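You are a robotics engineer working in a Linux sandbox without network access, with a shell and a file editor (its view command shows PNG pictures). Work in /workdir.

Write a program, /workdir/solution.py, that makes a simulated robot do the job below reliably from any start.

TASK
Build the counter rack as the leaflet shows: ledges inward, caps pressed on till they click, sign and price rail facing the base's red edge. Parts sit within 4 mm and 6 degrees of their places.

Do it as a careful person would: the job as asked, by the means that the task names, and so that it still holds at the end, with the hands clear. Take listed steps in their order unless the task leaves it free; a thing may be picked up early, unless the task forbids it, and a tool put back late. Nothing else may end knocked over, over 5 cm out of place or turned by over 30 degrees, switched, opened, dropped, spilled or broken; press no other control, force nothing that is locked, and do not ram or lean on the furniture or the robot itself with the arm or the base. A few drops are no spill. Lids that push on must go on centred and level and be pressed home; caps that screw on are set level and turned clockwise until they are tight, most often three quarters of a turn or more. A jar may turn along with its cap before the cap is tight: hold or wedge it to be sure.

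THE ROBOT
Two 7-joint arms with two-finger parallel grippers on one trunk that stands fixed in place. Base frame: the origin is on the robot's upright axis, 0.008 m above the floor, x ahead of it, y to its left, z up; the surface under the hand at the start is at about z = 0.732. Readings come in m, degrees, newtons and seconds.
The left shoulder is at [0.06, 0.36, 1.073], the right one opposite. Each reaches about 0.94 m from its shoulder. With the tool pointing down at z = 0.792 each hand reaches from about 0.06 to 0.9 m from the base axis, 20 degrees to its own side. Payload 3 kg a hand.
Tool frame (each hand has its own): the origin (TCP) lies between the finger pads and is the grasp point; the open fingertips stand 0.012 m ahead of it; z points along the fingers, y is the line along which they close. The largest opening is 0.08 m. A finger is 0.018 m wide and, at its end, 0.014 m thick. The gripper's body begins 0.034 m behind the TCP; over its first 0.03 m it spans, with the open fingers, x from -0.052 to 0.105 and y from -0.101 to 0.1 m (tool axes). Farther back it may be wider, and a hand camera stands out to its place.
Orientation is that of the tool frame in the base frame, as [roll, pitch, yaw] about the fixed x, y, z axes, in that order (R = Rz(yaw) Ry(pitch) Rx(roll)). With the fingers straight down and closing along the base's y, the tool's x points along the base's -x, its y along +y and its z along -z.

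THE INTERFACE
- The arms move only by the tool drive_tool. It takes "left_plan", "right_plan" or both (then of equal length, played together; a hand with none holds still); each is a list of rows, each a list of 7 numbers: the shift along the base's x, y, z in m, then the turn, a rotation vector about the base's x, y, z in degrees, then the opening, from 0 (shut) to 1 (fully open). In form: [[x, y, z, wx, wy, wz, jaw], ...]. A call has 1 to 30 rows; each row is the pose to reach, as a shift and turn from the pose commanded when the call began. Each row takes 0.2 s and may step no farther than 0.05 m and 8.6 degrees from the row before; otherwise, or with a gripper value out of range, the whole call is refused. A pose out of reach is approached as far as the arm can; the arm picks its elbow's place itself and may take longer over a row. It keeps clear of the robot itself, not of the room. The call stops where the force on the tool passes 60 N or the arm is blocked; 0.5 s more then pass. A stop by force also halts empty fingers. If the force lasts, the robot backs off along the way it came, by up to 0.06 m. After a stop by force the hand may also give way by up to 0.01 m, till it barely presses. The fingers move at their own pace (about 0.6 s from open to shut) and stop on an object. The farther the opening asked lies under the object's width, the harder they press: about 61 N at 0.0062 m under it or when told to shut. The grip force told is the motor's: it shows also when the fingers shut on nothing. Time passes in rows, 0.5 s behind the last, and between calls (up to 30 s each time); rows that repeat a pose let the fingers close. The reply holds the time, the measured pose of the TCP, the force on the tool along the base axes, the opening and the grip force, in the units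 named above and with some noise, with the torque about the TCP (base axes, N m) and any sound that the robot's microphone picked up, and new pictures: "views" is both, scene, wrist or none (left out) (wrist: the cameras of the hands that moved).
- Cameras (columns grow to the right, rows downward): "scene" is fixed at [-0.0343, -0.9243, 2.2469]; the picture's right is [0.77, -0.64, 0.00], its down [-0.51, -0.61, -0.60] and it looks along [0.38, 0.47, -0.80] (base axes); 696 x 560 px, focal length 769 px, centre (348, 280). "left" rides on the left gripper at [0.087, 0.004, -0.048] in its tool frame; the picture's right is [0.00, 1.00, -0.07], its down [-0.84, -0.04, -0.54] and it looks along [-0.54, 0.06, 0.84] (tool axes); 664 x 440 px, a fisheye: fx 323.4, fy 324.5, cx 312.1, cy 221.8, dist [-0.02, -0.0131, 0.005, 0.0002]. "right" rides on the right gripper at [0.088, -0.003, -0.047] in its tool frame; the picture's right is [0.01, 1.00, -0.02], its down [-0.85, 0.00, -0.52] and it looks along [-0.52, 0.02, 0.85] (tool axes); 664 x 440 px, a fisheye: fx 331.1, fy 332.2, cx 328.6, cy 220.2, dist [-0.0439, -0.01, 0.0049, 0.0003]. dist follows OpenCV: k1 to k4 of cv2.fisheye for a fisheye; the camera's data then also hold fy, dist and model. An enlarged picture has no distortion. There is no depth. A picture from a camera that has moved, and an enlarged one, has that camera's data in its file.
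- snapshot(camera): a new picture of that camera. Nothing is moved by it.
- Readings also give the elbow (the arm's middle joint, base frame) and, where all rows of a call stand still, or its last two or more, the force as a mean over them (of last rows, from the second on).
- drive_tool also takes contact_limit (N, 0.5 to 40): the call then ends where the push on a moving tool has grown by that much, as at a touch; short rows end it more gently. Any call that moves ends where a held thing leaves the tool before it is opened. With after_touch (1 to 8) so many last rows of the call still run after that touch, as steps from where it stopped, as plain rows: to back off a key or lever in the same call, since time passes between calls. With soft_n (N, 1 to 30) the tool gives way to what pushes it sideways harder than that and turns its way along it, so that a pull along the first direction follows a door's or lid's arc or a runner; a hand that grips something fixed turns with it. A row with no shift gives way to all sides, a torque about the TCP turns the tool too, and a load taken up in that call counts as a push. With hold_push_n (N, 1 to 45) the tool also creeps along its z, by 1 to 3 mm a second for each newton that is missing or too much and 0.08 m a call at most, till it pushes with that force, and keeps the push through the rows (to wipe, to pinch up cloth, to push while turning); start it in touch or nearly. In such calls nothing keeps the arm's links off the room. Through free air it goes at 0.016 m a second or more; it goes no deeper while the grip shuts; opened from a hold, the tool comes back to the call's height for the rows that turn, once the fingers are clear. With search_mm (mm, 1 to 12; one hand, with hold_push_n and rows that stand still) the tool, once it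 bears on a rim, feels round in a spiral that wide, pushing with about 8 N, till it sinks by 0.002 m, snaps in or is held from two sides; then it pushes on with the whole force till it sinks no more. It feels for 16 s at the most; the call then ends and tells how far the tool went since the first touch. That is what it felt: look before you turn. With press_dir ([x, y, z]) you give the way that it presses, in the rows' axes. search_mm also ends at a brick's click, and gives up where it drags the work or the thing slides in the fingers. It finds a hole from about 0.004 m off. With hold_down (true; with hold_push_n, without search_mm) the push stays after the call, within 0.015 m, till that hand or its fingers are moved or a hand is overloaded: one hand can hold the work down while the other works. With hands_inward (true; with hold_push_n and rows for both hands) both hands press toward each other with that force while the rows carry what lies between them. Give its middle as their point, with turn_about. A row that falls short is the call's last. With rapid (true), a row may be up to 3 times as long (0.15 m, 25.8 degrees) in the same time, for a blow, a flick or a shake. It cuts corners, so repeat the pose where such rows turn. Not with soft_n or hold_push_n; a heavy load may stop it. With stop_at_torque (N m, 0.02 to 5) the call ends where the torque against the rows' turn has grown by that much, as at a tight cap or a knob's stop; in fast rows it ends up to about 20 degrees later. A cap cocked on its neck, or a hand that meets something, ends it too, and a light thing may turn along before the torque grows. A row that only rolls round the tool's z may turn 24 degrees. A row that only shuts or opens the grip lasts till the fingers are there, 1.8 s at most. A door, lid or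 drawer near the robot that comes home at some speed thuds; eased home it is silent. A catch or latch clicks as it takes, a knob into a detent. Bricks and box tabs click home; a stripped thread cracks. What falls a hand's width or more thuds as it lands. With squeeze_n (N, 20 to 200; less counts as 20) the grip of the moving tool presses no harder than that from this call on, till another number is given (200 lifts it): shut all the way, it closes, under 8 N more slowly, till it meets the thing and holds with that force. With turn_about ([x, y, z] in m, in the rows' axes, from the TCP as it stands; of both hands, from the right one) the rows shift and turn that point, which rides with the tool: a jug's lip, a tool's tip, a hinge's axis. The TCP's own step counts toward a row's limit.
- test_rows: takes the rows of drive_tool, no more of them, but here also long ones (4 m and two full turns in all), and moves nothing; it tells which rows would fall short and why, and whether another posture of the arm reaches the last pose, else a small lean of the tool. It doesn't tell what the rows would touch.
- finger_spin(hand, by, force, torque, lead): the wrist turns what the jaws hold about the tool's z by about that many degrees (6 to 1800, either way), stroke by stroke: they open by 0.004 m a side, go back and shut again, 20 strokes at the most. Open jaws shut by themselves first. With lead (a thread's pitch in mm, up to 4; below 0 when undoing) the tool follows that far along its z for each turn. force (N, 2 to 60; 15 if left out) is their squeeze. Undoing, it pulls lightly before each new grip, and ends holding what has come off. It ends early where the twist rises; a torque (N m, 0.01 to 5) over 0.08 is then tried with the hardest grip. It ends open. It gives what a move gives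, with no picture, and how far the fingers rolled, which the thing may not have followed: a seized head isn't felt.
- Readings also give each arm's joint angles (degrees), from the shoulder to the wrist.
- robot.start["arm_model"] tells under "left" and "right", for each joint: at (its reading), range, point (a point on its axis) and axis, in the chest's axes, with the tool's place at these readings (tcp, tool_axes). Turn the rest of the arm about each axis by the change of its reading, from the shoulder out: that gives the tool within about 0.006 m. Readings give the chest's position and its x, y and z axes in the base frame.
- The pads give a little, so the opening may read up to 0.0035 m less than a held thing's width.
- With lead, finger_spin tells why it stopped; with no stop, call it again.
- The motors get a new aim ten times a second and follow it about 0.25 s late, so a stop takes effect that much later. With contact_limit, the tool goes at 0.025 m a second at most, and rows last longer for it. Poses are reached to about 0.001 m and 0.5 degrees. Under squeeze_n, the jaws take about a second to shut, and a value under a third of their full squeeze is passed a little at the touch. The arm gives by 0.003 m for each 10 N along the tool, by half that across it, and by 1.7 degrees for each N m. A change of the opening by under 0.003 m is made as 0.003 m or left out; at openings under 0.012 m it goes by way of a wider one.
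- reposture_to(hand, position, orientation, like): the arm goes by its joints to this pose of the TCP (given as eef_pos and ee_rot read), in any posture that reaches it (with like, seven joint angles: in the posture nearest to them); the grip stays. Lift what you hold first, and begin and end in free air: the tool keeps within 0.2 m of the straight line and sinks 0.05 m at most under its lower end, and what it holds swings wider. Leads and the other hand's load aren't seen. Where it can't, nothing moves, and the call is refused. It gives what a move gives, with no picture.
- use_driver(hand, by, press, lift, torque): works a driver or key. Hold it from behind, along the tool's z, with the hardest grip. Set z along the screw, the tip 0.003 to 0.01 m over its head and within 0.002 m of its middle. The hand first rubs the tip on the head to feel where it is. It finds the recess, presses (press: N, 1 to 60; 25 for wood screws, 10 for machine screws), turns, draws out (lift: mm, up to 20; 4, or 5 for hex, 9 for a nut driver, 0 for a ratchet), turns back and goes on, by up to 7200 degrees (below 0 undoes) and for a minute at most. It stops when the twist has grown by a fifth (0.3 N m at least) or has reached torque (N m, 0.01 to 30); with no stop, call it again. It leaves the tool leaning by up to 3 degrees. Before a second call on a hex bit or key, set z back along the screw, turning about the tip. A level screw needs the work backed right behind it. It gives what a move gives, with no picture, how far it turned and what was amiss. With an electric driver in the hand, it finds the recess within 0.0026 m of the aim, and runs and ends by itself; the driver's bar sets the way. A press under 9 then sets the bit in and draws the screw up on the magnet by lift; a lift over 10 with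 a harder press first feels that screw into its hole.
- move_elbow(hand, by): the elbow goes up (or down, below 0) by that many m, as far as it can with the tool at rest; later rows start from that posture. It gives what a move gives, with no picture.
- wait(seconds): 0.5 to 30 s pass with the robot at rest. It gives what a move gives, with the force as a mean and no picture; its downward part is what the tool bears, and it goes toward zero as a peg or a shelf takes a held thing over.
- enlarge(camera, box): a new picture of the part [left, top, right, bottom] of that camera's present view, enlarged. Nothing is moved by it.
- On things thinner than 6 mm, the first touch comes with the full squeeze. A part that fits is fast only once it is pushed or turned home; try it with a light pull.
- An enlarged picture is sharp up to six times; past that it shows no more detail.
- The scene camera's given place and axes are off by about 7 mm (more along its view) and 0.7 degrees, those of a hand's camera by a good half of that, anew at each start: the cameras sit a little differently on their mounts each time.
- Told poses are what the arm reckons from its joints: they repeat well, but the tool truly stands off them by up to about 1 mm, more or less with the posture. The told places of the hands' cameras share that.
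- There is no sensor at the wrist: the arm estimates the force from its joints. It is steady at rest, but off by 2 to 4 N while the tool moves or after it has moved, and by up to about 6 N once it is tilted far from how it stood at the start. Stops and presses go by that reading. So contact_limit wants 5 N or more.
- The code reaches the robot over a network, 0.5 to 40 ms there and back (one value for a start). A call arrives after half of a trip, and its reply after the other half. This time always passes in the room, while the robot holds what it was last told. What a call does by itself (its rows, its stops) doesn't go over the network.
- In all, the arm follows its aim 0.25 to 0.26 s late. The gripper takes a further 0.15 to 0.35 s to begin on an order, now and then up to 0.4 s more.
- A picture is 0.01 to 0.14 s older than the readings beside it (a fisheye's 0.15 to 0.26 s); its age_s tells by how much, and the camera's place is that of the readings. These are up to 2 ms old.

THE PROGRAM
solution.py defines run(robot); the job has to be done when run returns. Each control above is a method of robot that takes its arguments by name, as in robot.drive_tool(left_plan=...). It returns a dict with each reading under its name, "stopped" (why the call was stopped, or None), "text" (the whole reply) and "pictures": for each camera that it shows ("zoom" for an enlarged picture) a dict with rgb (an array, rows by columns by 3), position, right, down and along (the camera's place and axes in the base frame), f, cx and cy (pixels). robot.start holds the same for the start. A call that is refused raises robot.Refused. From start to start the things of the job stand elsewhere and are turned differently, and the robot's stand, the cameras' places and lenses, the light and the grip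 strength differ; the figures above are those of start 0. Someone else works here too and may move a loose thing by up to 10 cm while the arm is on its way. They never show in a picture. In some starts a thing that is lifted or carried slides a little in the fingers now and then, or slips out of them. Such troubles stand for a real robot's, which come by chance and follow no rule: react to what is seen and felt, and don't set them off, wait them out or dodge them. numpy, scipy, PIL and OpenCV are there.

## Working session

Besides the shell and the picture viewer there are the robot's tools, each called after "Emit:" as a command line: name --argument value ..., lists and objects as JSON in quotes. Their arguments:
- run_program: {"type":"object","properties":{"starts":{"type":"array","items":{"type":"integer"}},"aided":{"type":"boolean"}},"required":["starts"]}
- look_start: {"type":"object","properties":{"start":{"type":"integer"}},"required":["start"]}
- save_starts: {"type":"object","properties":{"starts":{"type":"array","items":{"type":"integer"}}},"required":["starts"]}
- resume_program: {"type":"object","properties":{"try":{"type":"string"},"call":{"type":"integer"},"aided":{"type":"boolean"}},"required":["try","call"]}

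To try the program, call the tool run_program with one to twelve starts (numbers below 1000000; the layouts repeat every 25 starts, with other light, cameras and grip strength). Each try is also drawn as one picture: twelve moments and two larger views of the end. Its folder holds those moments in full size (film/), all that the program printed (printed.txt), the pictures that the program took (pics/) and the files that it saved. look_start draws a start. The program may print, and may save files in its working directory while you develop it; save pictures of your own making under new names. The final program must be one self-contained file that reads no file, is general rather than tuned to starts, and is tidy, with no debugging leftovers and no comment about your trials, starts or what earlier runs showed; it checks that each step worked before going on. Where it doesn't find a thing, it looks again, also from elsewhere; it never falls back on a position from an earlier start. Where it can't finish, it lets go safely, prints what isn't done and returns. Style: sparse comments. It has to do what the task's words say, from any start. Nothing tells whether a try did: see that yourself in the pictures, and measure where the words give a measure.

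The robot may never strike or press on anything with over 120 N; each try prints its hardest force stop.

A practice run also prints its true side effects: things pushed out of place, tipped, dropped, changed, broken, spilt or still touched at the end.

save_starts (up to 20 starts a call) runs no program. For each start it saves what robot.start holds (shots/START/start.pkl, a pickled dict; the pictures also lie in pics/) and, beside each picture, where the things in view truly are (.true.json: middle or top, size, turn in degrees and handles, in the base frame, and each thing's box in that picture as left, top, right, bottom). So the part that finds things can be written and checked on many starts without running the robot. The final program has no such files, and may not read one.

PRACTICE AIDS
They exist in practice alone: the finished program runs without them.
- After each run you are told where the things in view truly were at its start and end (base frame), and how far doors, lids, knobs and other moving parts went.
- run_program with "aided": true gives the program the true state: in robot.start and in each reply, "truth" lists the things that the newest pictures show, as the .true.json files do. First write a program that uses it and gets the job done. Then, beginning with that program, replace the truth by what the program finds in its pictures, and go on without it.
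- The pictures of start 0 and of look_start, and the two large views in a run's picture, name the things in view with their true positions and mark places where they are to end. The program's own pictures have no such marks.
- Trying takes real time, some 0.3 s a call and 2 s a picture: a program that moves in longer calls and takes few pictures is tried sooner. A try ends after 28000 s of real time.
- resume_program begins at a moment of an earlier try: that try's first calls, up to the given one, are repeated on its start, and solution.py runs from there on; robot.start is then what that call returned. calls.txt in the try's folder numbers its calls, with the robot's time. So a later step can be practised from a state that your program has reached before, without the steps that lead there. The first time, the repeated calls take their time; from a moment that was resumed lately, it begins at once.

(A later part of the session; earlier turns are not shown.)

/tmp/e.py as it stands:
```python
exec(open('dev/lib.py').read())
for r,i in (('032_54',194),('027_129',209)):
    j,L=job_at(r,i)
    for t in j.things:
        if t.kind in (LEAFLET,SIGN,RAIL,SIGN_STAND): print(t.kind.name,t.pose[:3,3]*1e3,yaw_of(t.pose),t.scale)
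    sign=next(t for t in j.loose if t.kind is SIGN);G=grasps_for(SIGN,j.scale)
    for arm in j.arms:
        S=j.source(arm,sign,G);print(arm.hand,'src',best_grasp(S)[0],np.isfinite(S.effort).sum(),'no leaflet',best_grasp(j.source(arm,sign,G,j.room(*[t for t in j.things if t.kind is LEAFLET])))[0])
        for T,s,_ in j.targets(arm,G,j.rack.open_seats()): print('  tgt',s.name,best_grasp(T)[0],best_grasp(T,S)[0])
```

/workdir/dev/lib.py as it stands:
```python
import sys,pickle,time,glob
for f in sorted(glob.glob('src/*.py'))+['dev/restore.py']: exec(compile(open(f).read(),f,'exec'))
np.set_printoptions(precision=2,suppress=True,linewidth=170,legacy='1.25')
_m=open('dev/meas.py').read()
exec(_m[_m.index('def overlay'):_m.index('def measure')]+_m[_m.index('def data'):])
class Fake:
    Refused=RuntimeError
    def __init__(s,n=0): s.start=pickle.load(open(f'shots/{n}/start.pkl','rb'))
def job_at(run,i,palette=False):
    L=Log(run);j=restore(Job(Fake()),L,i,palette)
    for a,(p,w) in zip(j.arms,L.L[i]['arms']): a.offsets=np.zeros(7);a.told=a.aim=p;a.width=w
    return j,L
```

View /workdir/pics/m1.png

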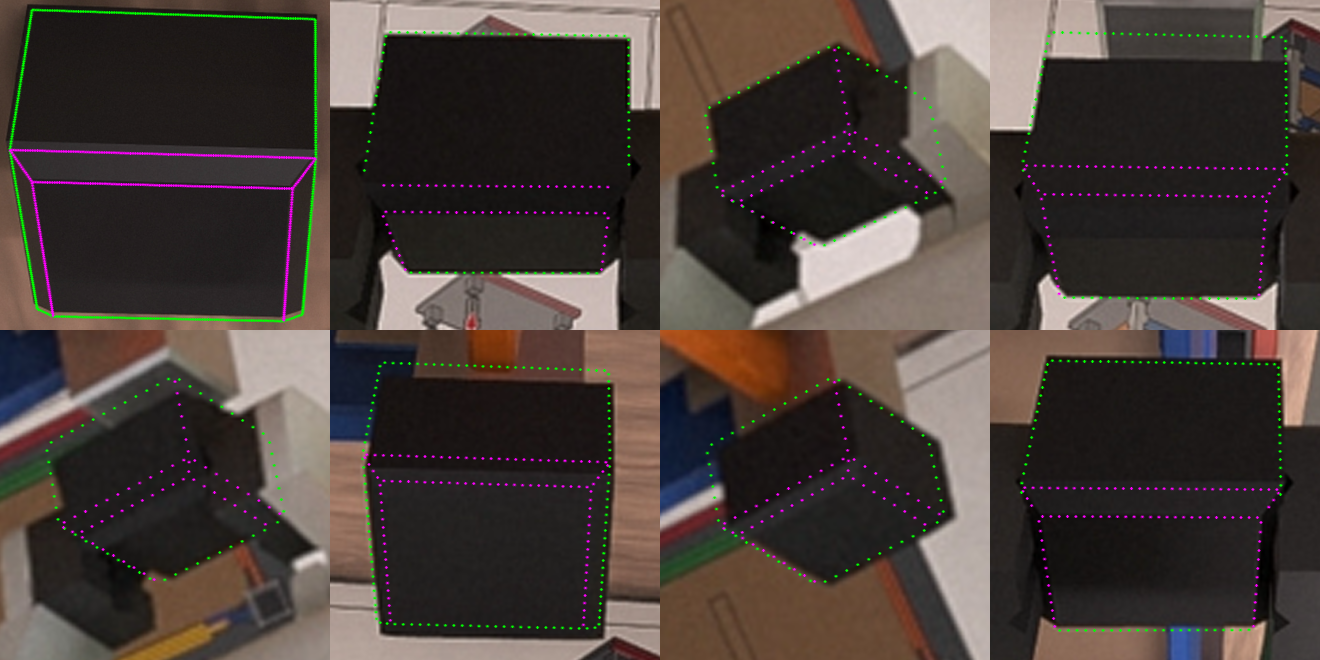

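```bash
cd /workdir && export OMP_NUM_THREADS=1; for f in runs/01[4-9]*/printed.txt runs/0[23]*/printed.txt; do awk -v f=$f '/\] take /{k=$3" "$4} / slid /{s=$0;getline; print substr(f,6,12),k,s,substr($0,index($0,"grip"))}' $f; done | cut -c1-170; grep -A3 "pressed False" runs/0*/printed.txt | grep pressed | cut -c1-120;  sed -i "s/'032_54',194/'032_54',193/" /tmp/e.py; python3 /tmp/e.py
```

```text
018_start10/ price rail [1040/220]    slid 0.78 0.91 grip 0.91 [0.87 0.71] [0.28 0.37 1.22] [ 2.15 -0.21 -0.05]
018_start27/ short beam [456/89]    slid 0.81 0.95 grip 0.95 [0.81 0.68] [-0.27  0.43 -0.12] [-0.39 -1.91 -0.07]
022_start27/ sign left [860/172]    slid 0.47 0.66 grip 0.66 [0.47] [ 9.   -0.75  5.89] [  0.29 -20.54  -5.57]
022_start27/ sign left [869/174]    slid 0.37 0.51 grip 0.51 [0.37 0.36] [-5.06 -0.05  1.99] [-0.07 17.76  0.12]
022_start27/ sign left [878/176]    slid 0.36 0.61 grip 0.61 [0.31 0.41] [-7.88  0.16 -2.66] [-1.37 21.62  0.26]
027_start110 long beam [420/87]    slid 0.8 0.9 grip 0.90 [0.93 0.59] [-0.75 -0.07  2.5 ] [0.03 4.16 0.06]
027_start129 cap right [933/193]    slid 0.66 0.77 grip 0.77 [0.86 0.36] [2.24 0.18 1.36] [ 0.06 -9.21  0.03]
027_start26/ short beam [182/36]    slid 0.76 0.94 grip 0.94 [0.76] [-1.82 -0.22 -4.72] [ 0.5  -2.28  0.11]
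027_start26/ board left [621/123]    slid 0.8 0.92 grip 0.92 [0.85 0.72] [-0.    0.34  0.1 ] [-0.01  0.14 -0.07]
027_start36/ short beam [511/107]    slid 0.59 0.84 grip 0.84 [0.75 0.42] [0.48 0.38 1.06] [ 0.9  -5.47  0.45]
027_start36/ long beam [846/179]    slid 0.71 0.9 grip 0.90 [0.87 0.37] [-0.32 -0.06  2.73] [-0.18  4.43 -0.11]
028_start50/ short beam [139/30]    slid 0.77 0.97 grip 0.97 [0.77] [-0.8   0.11  5.99] [-0.44 -1.82  0.22]
028_start50/ sign left [1222/250]    slid 0.74 0.96 grip 0.96 [0.74] [ 5.52 -0.65 -2.08] [-2.87  8.51 -1.3 ]
028_start53/ long beam [752/151]    slid 0.67 0.88 grip 0.88 [0.79 0.49] [ 1.47 -0.2   0.77] [-0.37  3.28 -0.27]
028_start53/ price rail [1293/267]    slid 0.7 0.89 grip 0.89 [0.83 0.53] [0.   0.06 4.22] [0.27 0.06 0.05]
028_start56/ short beam [210/43]    slid 0.72 0.93 grip 0.93 [0.72] [-0.6  -0.04  5.86] [-0.48  6.57 -0.32]
028_start56/ short beam [422/82]    slid 0.5 0.89 grip 0.89 [0.34 0.61] [-3.67 -0.06  8.52] [ 0.25  5.35 -0.04]
032_start152 price rail [1140/230]    slid 0.57 0.78 grip 0.78 [0.57] [  6.59 -10.17 -14.  ] [-51.05  -1.12  -0.41]
032_start152 price rail [1251/250]    slid 0.64 0.77 grip 0.77 [0.79 0.5 ] [-1.19 -0.79 -1.67] [ 4.5  -8.83 -0.13]
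032_start54/ cap right [870/176]    slid 0.62 0.79 grip 0.79 [0.84 0.2 ] [ 2.64 -0.    0.92] [ -0.21 -10.33   0.12]
032_start54/ cap right [876/178]    slid 0.61 0.78 grip 0.78 [0.84 0.2 ] [-0.09  0.17  5.55] [ 0.04  5.03 -0.  ]
032_start57/ post right [582/124]    slid 0.74 0.97 grip 0.97 [0.74] [ 0.48  1.19 -0.3 ] [5.75 1.05 1.94]
032_start57/ post right [592/126]    slid 0.64 0.93 grip 0.93 [0.73 0.55] [-0.03  1.45 -0.02] [ 6.86 -1.17  1.5 ]
032_start57/ cap right [1436/290]    slid 0.64 0.78 grip 0.78 [0.9  0.28] [ 3.12 -0.1   4.07] [ 0.11 -6.23 -0.04]
032_start59/ long beam [116/27]    slid 0.78 0.93 grip 0.93 [0.78] [-0.97 -0.08  1.9 ] [-0.23  4.15  0.1 ]
032_start59/ post right [391/75]    slid 0.74 0.87 grip 0.87 [0.73 0.74] [-0.61  0.17  4.04] [ 0.03 -0.07 -0.18]
032_start59/ post right [518/107]    slid 0.48 0.93 grip 0.93 [0.48] [0.37 5.44 0.28] [0.97 0.29 0.13]
032_start60/ short beam [367/71]    slid 0.81 0.92 grip 0.92 [0.8  0.73] [ 1.59  0.07 -1.13] [ 0.41 -3.45 -0.07]
032_start60/ short beam [371/73]    slid 0.73 0.9 grip 0.90 [0.79 0.62] [-1.52 -0.16  1.31] [-0.15  3.5   0.08]
032_start60/ sign left [1181/243]    slid 0.7 0.81 grip 0.81 [0.95 0.54] [ 1.37 -0.1  -0.61] [ 0.06 -0.71  0.01]
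runs/032_start54/printed.txt:[881/178]    pressed False [0.6 0.5 3.2] 5.088104874201416
runs/032_start54/printed.txt:[902/178]    pressed False [-5.4 -1.3 50.5] 0.26927318055480765
leaflet [877.7   -1.08 736.37] 0.1932400455033313 [1.  2.9 1. ]
price rail [813.61 342.35 754.59] -90.96444234326732 1.012063756396614
sign stand [813.61 342.35 754.59] -90.96444234326732 1.012063756396614
sign [864.12 341.37 754.59] -91.04236959410225 1.012063756396614
sign stand [864.12 341.37 754.59] -91.04236959410225 1.012063756396614
left src inf 1587 no leaflet 0.8322737895272052
  tgt sign 0.175 inf
right src inf 0 no leaflet inf
  tgt sign 0.175 inf
leaflet [906.75  76.27 736.89] 1.347879882815777 [1.   1.05 1.  ]
price rail [813.91 342.74 755.11] -90.98456551710508 1.012234058158551
sign stand [813.91 342.74 755.11] -90.98456551710508 1.012234058158551
sign [864.31 341.81 755.11] -91.07652870109878 1.012234058158551
sign stand [864.31 341.81 755.11] -91.07652870109878 1.012234058158551
left src 0.8348640936419846 1589 no leaflet 0.8348640936419846
  tgt sign 0.175 0.8348640936419846
right src inf 0 no leaflet inf
  tgt sign 0.175 inf
```

```bash
cd /workdir && wc -l src/*.py && cat dev/opts.py && cat mk.sh
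```

```text
   216 src/a_core.py
   350 src/b_fit.py
   206 src/c_find.py
   109 src/c_fine.py
   140 src/c_hunt.py
   254 src/d_arm.py
   284 src/e_plan.py
   112 src/f_rack.py
   265 src/g_cell.py
   302 src/h_handle.py
   284 src/j_job.py
  2522 total
DROPS={'post':.12,'long beam':.12,'short beam':.12,'board':.25,'cap':.15,'sign':.35,'price rail':.35}
cat src/*.py dev/restore.py dev/debug.py dev/opts.py > solution.py && python3 -c "import solution"
```

```bash
cd /workdir && cat src/a_core.py src/c_find.py
```

```text
"""Builds the counter rack: posts, two tiers of beams and boards, caps, price rail and sign."""
import contextlib
import functools
import itertools
import re
from collections import defaultdict, namedtuple

import cv2
import numpy as np
from numpy.linalg import inv
from scipy import ndimage
from scipy.optimize import linear_sum_assignment
from scipy.sparse.csgraph import dijkstra
from scipy.spatial import ConvexHull, KDTree
from scipy.spatial.transform import Rotation

MM = 1e-3
HANDS = ("left", "right")
EX, EY, EZ = np.eye(3)


class Trouble(Exception):
    """A step did not work."""


# ---------------------------------------------------------------- poses

def pose(rot=None, at=(0, 0, 0)):
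    T = np.eye(4)
    if rot is not None:
        T[:3, :3] = rot
    T[:3, 3] = at
    return T


def shift(x=0.0, y=0.0, z=0.0):
    return pose(at=(x, y, z))


def turn(axis, degrees):
    return pose(Rotation.from_rotvec(np.asarray(axis) * np.radians(degrees)).as_matrix())


def twist(v):
    """Pose from a shift (m) and a rotation vector (rad)."""
    return pose(cv2.Rodrigues(np.array(v[3:6], float))[0], v[:3])


def apply(T, points):
    return np.asarray(points) @ T[:3, :3].T + T[:3, 3]


def rotvec(R):
    return Rotation.from_matrix(R).as_rotvec()


def apart(A, B):
    """Distance (m) and angle (degrees) between two poses."""
    cos = (np.trace(A[:3, :3].T @ B[:3, :3]) - 1) / 2
    return np.linalg.norm(A[:3, 3] - B[:3, 3]), np.degrees(np.arccos(np.clip(cos, -1, 1)))


def yaw_of(T):
    return np.degrees(np.arctan2(T[1, 0], T[0, 0]))


def tilt_of(T):
    return np.degrees(np.arccos(np.clip(T[2, 2], -1, 1)))


def upright(x, y, z, yaw):
    return shift(x, y, z) @ turn(EZ, yaw)


def raised(T, by):
    return shift(z=by) @ T


def wrap(angle, period=360):
    return (angle + period / 2) % period - period / 2


def first(items):
    return items[0]


def unit(v):
    return v / np.maximum(np.linalg.norm(v, axis=-1, keepdims=True), 1e-12)


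# ---------------------------------------------------------------- cameras

def sample(image, uv):
    """Bilinear lookup of any array of pixel positions."""
    flat = np.asarray(uv, np.float32).reshape(-1, 2)
    n = len(flat)
    flat = np.concatenate([flat, np.zeros((1024 - n % 1024, 2), np.float32)]).reshape(-1, 1024, 2)
    out = cv2.remap(image, flat, None, cv2.INTER_LINEAR, borderMode=cv2.BORDER_REPLICATE)
    return out.reshape((-1,) + image.shape[2:])[:n].reshape(uv.shape[:-1] + image.shape[2:])


class View:
    """A picture with its camera, and the state of the hand that carried the camera."""

    def __init__(self, picture, hand=None, tool=None, width=0.08, screws=np.zeros((7, 6))):
        self.rgb = np.ascontiguousarray(picture["rgb"])
        axes = np.stack([picture[k] for k in ("right", "down", "along")], axis=1)
        u, _, vt = np.linalg.svd(axes)
        self.told = pose(u @ vt, picture["position"])
        self.f = np.array([picture["f"], picture.get("fy", picture["f"])])
        self.c = np.array([picture["cx"], picture["cy"]]) - 0.25
        self.dist = picture["dist"] if picture.get("model") == "fisheye" else None
        self.size = np.array(self.rgb.shape[1::-1])
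        self.hand, self.tool, self.width, self.screws = hand, tool, width, screws
        self.cache, self.blockers = {}, []
        self.correct(np.eye(4))

    def correct(self, mount, offsets=np.zeros(7)):
        self.pose = twist(offsets @ self.screws) @ self.told @ mount
        self.eye = self.pose[:3, 3]

    def project(self, points):
        p = (np.asarray(points) - self.eye) @ self.pose[:3, :3]
        if self.dist is None:
            return p[..., :2] / np.maximum(p[..., 2:], 1e-4) * self.f + self.c
        r = np.maximum(np.linalg.norm(p[..., :2], axis=-1, keepdims=True), 1e-9)
        return p[..., :2] / r * self._bend(np.arctan2(r, p[..., 2:])) * self.f + self.c

    def _bend(self, angle):
        return angle * np.polyval([*self.dist[::-1], 1], np.minimum(angle, 1.5) ** 2)

    def rays(self, uv):
        q = (np.asarray(uv, float) - self.c) / self.f
        if self.dist is not None:
            r = np.maximum(np.linalg.norm(q, axis=-1, keepdims=True), 1e-9)
            angles = np.linspace(0, 1.4, 1400)
            q = q / r * np.tan(np.interp(r, self._bend(angles), angles))
        return unit(np.concatenate([q, np.ones_like(q[..., :1])], axis=-1)) @ self.pose[:3, :3].T

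    def on_level(self, uv, z):
        d = self.rays(uv)
        return self.eye + d * (z - self.eye[2]) / np.minimum(d[..., 2:], -1e-3)

    def inside(self, uv, margin=3):
        ok = np.all((uv > margin) & (uv < self.size - 1 - margin), axis=-1)
        if self.dist is not None:
            ok &= np.linalg.norm((uv - self.c) / self.f, axis=-1) < 0.95
        return ok


class Chart:
    """A level grid, x along its rows and y along its columns, to lay pictures out on."""

    def __init__(self, low, high, step):
        self.low, self.step = np.array(low[:2], float), step
        self.shape = tuple(np.ceil((np.array(high[:2]) - self.low) / step).astype(int))
        self.xy = self.place(np.stack(np.indices(self.shape)[::-1], axis=-1))

    def place(self, uv):
        return self.low + np.asarray(uv)[..., ::-1] * self.step

    def pixel(self, xy):
        return ((np.asarray(xy)[..., :2] - self.low) / self.step)[..., ::-1]

    def draw(self, view, z, image=None):
        """The picture as if all it shows lay at height z, and where it is valid."""
        lens = np.array([[view.f[0], 0, view.c[0]], [0, view.f[1], view.c[1]], [0, 0, 1]])
        H = lens @ view.pose[:3, :3].T @ np.column_stack([self.step * EY, self.step * EX, (*self.low, z) - view.eye])

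        def warp(image, H):
            return cv2.warpPerspective(image, H, self.shape[::-1], flags=cv2.INTER_LINEAR | cv2.WARP_INVERSE_MAP)

        valid = warp(clear_part(view), np.diag([0.25, 0.25, 1]) @ H) == 255
        valid &= np.arange(self.shape[0])[:, None] * H[2, 1] + H[2, 2] > -np.arange(self.shape[1]) * H[2, 0]
        return warp(view.rgb if image is None else image, H), valid


def behind_hand(view, points):
    """Which points the camera's own gripper hides."""
    if view.tool is None:
        return np.zeros(points.shape[:-1], bool)
    to_tool = inv(view.tool)
    eye = apply(to_tool, view.eye)
    d = (apply(to_tool, points) - eye).astype(np.float32)
    d[np.abs(d) < 1e-7] = 1e-7
    w = view.width / 2
    boxes = [((-0.03, -0.105, -0.1), (0.023, 0.105, -0.033))]
    for side in (-1, 1):
        boxes.append(((-0.0105, side * (w - 0.0015), -0.012), (0.0105, side * (w + 0.017), 0.0135)))
        boxes.append(((-0.013, side * (w + 0.004), -0.04), (0.013, side * (w + 0.03), -0.004)))
    hidden = np.zeros(points.shape[:-1], bool)
    for a, b in boxes:
        ta, tb = np.float32(a - eye) / d, np.float32(b - eye) / d
        enter, leave = np.minimum(ta, tb).max(-1), np.maximum(ta, tb).min(-1)
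        hidden |= (enter < leave) & (enter < 1) & (leave > 0)
    return hidden


def clear_part(view):
    """Where the gripper leaves the picture free, at a quarter of its size."""
    if "clear" not in view.cache:
        uv = 4 * np.stack(np.indices(view.size[::-1] // 4)[::-1], axis=-1)
        clear = view.inside(uv, 0) & ~behind_hand(view, view.eye + view.rays(uv))
        view.cache["clear"] = clear.astype(np.uint8) * 255
    return view.cache["clear"]


def log_colour(rgb):
    """Redness, blueness and brightness, each as a logarithm."""
    r, g, b = np.moveaxis(np.log(np.asarray(rgb, np.float32) + 12), -1, 0)
    return np.stack([r - g, b - g, (r + g + b) / 3], axis=-1)


def wood_colour(colours):
    warm = colours[(colours[..., 0] - colours[..., 1] > 0.28) & (colours[..., 0] > 0.02)]
    return np.median(warm if len(warm) > 100 else colours.reshape(-1, 3), axis=0)


# ---------------------------------------------------------------- finding things

def ramp(value, none, full):
    return np.clip((value - none) / (full - none), 0, 1)


def tint_map(view, tint):
    """How well each pixel has the tint, from 0 to 255."""
    if tint not in view.cache:
        colour = log_colour(cv2.GaussianBlur(view.rgb, (0, 0), 0.7))
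        red, blue, light = np.moveaxis(colour, -1, 0)
        redder, bluer, lighter = np.moveaxis(colour - wood_colour(colour[::6, ::6]), -1, 0)
        neutral = ramp(np.abs(red), 0.35, 0.2) * ramp(np.abs(blue), 0.45, 0.28)
        view.cache[tint] = np.uint8(255 * {
            "red": lambda: ramp(red, 0.45, 0.7) * ramp(redder, 0.25, 0.5),
            "orange": lambda: ramp(redder - 0.4 * bluer, 0.1, 0.27) * ramp(redder, -0.03, 0.1),
            "yellow": lambda: ramp(bluer, -0.12, -0.4) * ramp(redder, 0.4, 0.2),
            "green": lambda: ramp(red, 0, -0.3) * ramp(blue, 0.1, -0.1),
            "blue": lambda: ramp(blue - red, 0.15, 0.45) * ramp(blue, 0.05, 0.2),
            "black": lambda: neutral * ramp(lighter, -0.15, -0.45),
            "pale": lambda: neutral * ramp(lighter, -0.4, -0.05),
            "brown": lambda: ramp(red - blue, 0.2, 0.35) * ramp(red - blue, 1.9, 1.6),
        }[tint]())
        if tint in ("green", "yellow"):
            view.cache[tint] = cv2.dilate(view.cache[tint], np.ones((int(view.f[0] / 200) * 2 + 1,) * 2))
    return view.cache[tint]


def tint_field(chart, views, z, tint):
    """The share of the views that show the tint at each place of a level."""
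    laid = [chart.draw(view, z, tint_map(view, tint)) for view in views]
    return sum(image * valid / 255 for image, valid in laid) / np.maximum(sum(valid * 1.0 for _, valid in laid), 1)


def edge_field(chart, views, z):
    """Edges that the views agree on at a level, as complex numbers with twice their normal's angle."""
    total, count = 0, 0
    for view in views:
        sigma = 0.4 * chart.step * view.f[0] / max(view.eye[2] - z, 0.1)
        image, valid = chart.draw(view, z, cv2.GaussianBlur(toned(view) / np.float32(100), (0, 0), sigma))
        dx, dy = cv2.Sobel(image, -1, 0, 1), cv2.Sobel(image, -1, 1, 0)
        edges = ((dx + 1j * dy) ** 2).sum(-1)
        valid = ndimage.binary_erosion(valid)
        total, count = total + valid * edges / (np.abs(edges) + 90 ** 2), count + valid * 1.0
    return ndimage.gaussian_filter(total / np.maximum(count, min(len(views), 2)), 0.6)


def rectangles(chart, views, z, size, tint, count):
    """The likeliest places of a level rectangle with this tint, each with its score."""
    member, edges = tint_field(chart, views, z, tint), edge_field(chart, views, z)
    if min(size) > 0.04:
        member = member * ramp(ndimage.uniform_filter(np.abs(edges), 5), 0.2, 0.0)
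    half = np.array(size) / 2
    spread = [np.linspace(-k, k, int(np.clip(k / (4 * MM), 1, 7)) * 2 + 1)[1::2] for k in half]
    core = np.array(list(itertools.product(spread[0], spread[1][::3])))
    sides = [[(k, side * half[1]) for k in spread[0]] for side in (-1, 1)]
    sides += [[(side * half[0], k) for k in spread[1]] for side in (-1, 1)]
    weights = np.repeat(np.sqrt(half) * (-1, 1), 2) / (2 * np.sqrt(half).sum())
    cells = np.argwhere(ndimage.maximum_filter(member, 3 + int(min(half) / chart.step)) > 0.35)
    cells = cells[(cells % (1 + (min(size) > 0.04)) == 0).all(1)]
    score, best = np.zeros(len(cells)), np.zeros(len(cells))

    def read(field, points, angle):
        offsets = np.round(np.array(points) @ turn(EZ, angle)[:2, :2].T / chart.step).astype(int)
        return field.take((cells @ (chart.shape[1], 1))[:, None] + offsets @ (chart.shape[1], 1), mode="clip").mean(1)

    for angle in np.arange(0, 180, np.degrees(1.5 * chart.step / max(half))):
        outline = sum(w * read(edges, side, angle) for w, side in zip(weights, sides))
        value = (0.1 + (outline * np.exp(-2j * np.radians(angle))).real) * read(member, core, angle) ** 2
        best[value > score], score = angle, np.maximum(score, value)
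    found = []
    while len(found) < count and score.max(initial=0) > 0.03:
        k = np.argmax(score)
        T = upright(*chart.place(cells[k, ::-1]), 0, best[k])
        found.append((score[k], T))
        score[np.all(np.abs((cells - cells[k]) * chart.step @ T[:2, :2]) < half + 6 * MM, axis=1)] = 0
    return found


def print_vote(view, thing, others):
    front, faces = unit(thing.middle - view.eye) @ thing.pose[:3, 1], thing.kind.pieces[0][:, 1]
    y = faces.min() if front > 0 else faces.max()
    line = thing.world([(x, y, thing.kind.print_at * MM) for x in np.linspace(-0.06, 0.06, 80)])
    seen = in_sight(view, line, others)
    if seen.sum() <= 40 or abs(front) < 0.25:
        return 0.0
    shade = np.log(sample(view.rgb, view.project(line[seen]))[:, 1] + 12.0)
    return front * (2 * ramp(np.percentile(np.abs(shade[2:] - shade[:-2]), 70), 0.04, 0.11) - 1)


def hollow_vote(view, cap, others):
    inward = unit(cap.centre - view.eye) @ cap.pose[:3, 2]
    end = cap.world([np.array([x, y, 16 * (inward < 0)]) * MM for x, y in itertools.product(range(-7, 8), repeat=2)])
    if abs(inward) < 0.3 or not in_sight(view, end, others).all():
        return 0.0
    dark, light = np.percentile(sample(toned(view), view.project(end)).mean(1), (5, 95))
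    return inward * (2 * ramp(light / dark, 1.08, 1.26) - 1)


def faces_right(views, thing, others=()):
    """False if the views show the thing's print, or a cap's hollow, on the side that should be plain."""
    vote = {CAP: hollow_vote, RAIL: print_vote, SIGN: print_vote}.get(thing.kind)
    return not vote or sum(vote(view, thing, [other for other in others if other is not thing]) for view in views) >= 0


def best_views(views, thing, others=(), count=5):
    """The views that show most of the thing."""
    points = thing.world(thing.kind.skin[::len(thing.kind.skin) // 40])
    others = [other for other in others if other is not thing]
    worth = [in_sight(v, points, others).mean() ** 2 * v.f[0] / np.linalg.norm(v.eye - thing.centre) for v in views]
    return [views[k] for k in np.argsort(worth)[::-1][:count] if worth[k] > 0]


def overlap(a, b):
    if np.linalg.norm(a.centre - b.centre) > a.radius + b.radius:
        return False
    return (b.kind.gaps(b.local(a.world(a.kind.skin))) < 1.5 * MM).mean() > 0.25


def likeliest(views, guesses, others):
    """The support of the guess with most evidence for it, and that guess."""
    if not guesses:
        return 0.0, None
    total, count = np.transpose([edges_found(views, [guess], others) for guess in guesses])
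    k = np.argmax(total - 0.55 * count)
    return total[k] / (count[k] + 0.5), guesses[k]


def best_fit(views, guesses, freedom=LEVEL, others=(), slack=4 * MM, about=None):
    for guess in guesses:
        fit_pose(views, guess, freedom, others, slack, about)
    return likeliest(views, guesses, others)


def locate(chart, views, kind, scale, level, count=1, others=(), least=0.55):
    """Up to `count` things of a kind that stand upright on a level."""
    main = kind.pieces[0] * scale
    size, rest = np.ptp(main, axis=0)[:2], shift(*-main.mean(0)[:2], level)
    yaws = QUARTERS[::1 if np.ptp(size) < MM else 2]
    found, tries = [], 0
    for score, T in rectangles(chart, views, level + main[:, 2].max(), size, kind.tint, count + 20):
        if tries > count + 5 or len(found) == count and found[-1][0] > score * (0.95 - 0.8 * least):
            break
        known = [*others, *(thing for _, thing in found)]
        guesses = [Thing(kind, T @ turn(EZ, yaw) @ rest, scale) for yaw in yaws[:len(yaws) // len(kind.symmetries)]]
        if any(overlap(guesses[0], other) for other in known):
            continue
        near, tries = best_views(views, guesses[0], known), tries + 1
        jogged = [guess.moved(T @ shift(x * MM, y * MM) @ inv(T) @ guess.pose) for guess in guesses
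                  for x, y in ((0, 0), (7, 0), (-7, 0), (0, 4), (0, -4))]
        for guess in jogged:
            fit_pose(near, guess, others=known)
        worth, thing = likeliest(near, [guess for guess in jogged if faces_right(views, guess, known)], known)
        print('   located',kind.name,round(score,2),T[:2,3],round(worth,2))
        if worth > least and not any(overlap(thing, other) for other in known):
            found = sorted([*found, (score * (worth - 0.8 * least), thing)], key=first, reverse=True)[:count]
    return [thing for _, thing in found]


def size_up(views, base, level):
    """Fits the base's place and the scale that all parts share."""
    for slack in (10 * MM, 2 * MM):
        T, scale = upright(*base.pose[:2, 3], level, yaw_of(base.pose)), base.scale

        def arrange(x):
            base.pose, base.scale = T @ twist([x[0], x[1], 0, 0, 0, x[2]]), scale + x[3]

        fit(best_views(views, base, count=8), [base], arrange, (0.01, 0.01, 0.1, 0.05), slack=slack)


def find_leaflet(views, base):
    """The leaflet's board behind the base, from the near edge of its paper."""
    level = base.pose[2, 3]
    chart = Chart((base.corners[:, 0].max() + 0.01, -0.6), (1.15, 0.6), 2 * MM)
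    paper = ndimage.binary_closing(tint_field(chart, views, level + 8 * MM, "pale") > 0.55, iterations=2)
    labels, _ = ndimage.label(ndimage.binary_opening(paper, iterations=2))
    patch = chart.xy[labels == 1 + np.argmax(np.bincount(labels.ravel(), minlength=2)[1:])]
    if len(patch) < 1500:
        return []
    outline = cv2.approxPolyDP(cv2.convexHull(np.float32(patch)), 5 * MM, True)[:, 0]
    edge = max(outline - np.roll(outline, -1, 0), key=lambda d: d[1])
    frame = upright(0, 0, level, np.degrees(np.arctan2(-edge[0], edge[1])))
    x, y = (patch @ frame[:2, :2]).T
    y = y[x < x.min() + 0.03]
    foot = frame @ shift(x.min() - 4 * MM, (y.min() + y.max()) / 2)
    return [Thing(LEAFLET, foot @ turn(EY, 20), np.array([1, np.ptp(y) / 0.41, 1]))]


def find_bench(views, level, things):
    """The bench top with its near, left and right sides."""
    chart = Chart((0.36, -0.9), (0.85, 0.9), 3 * MM)
    edges = edge_field(chart, views, level)
    used = np.concatenate([thing.corners[:, :2] for thing in things])

    def side(yaw):
        normal = turn(EZ, yaw)[:2, 0]
        start = (used @ normal).max() + 3 * MM
        bins = np.clip((chart.xy @ normal - start) / chart.step + 1, 0, 130).astype(int)
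        strength = ndimage.mean((edges * np.exp(-2j * np.radians(yaw))).real, bins, np.arange(1, bins.max() - 1))
        strength[np.bincount(bins.ravel())[1:-2] < 120] = 0
        return strength.max(), [*normal, start + chart.step * np.argmax(strength > 0.5 * strength.max())]

    yaw = max(np.arange(168, 192, 0.4), key=lambda yaw: side(yaw)[0])
    return Bench(level, [side(yaw + k)[1] for k in (0, 90, -90)])
```

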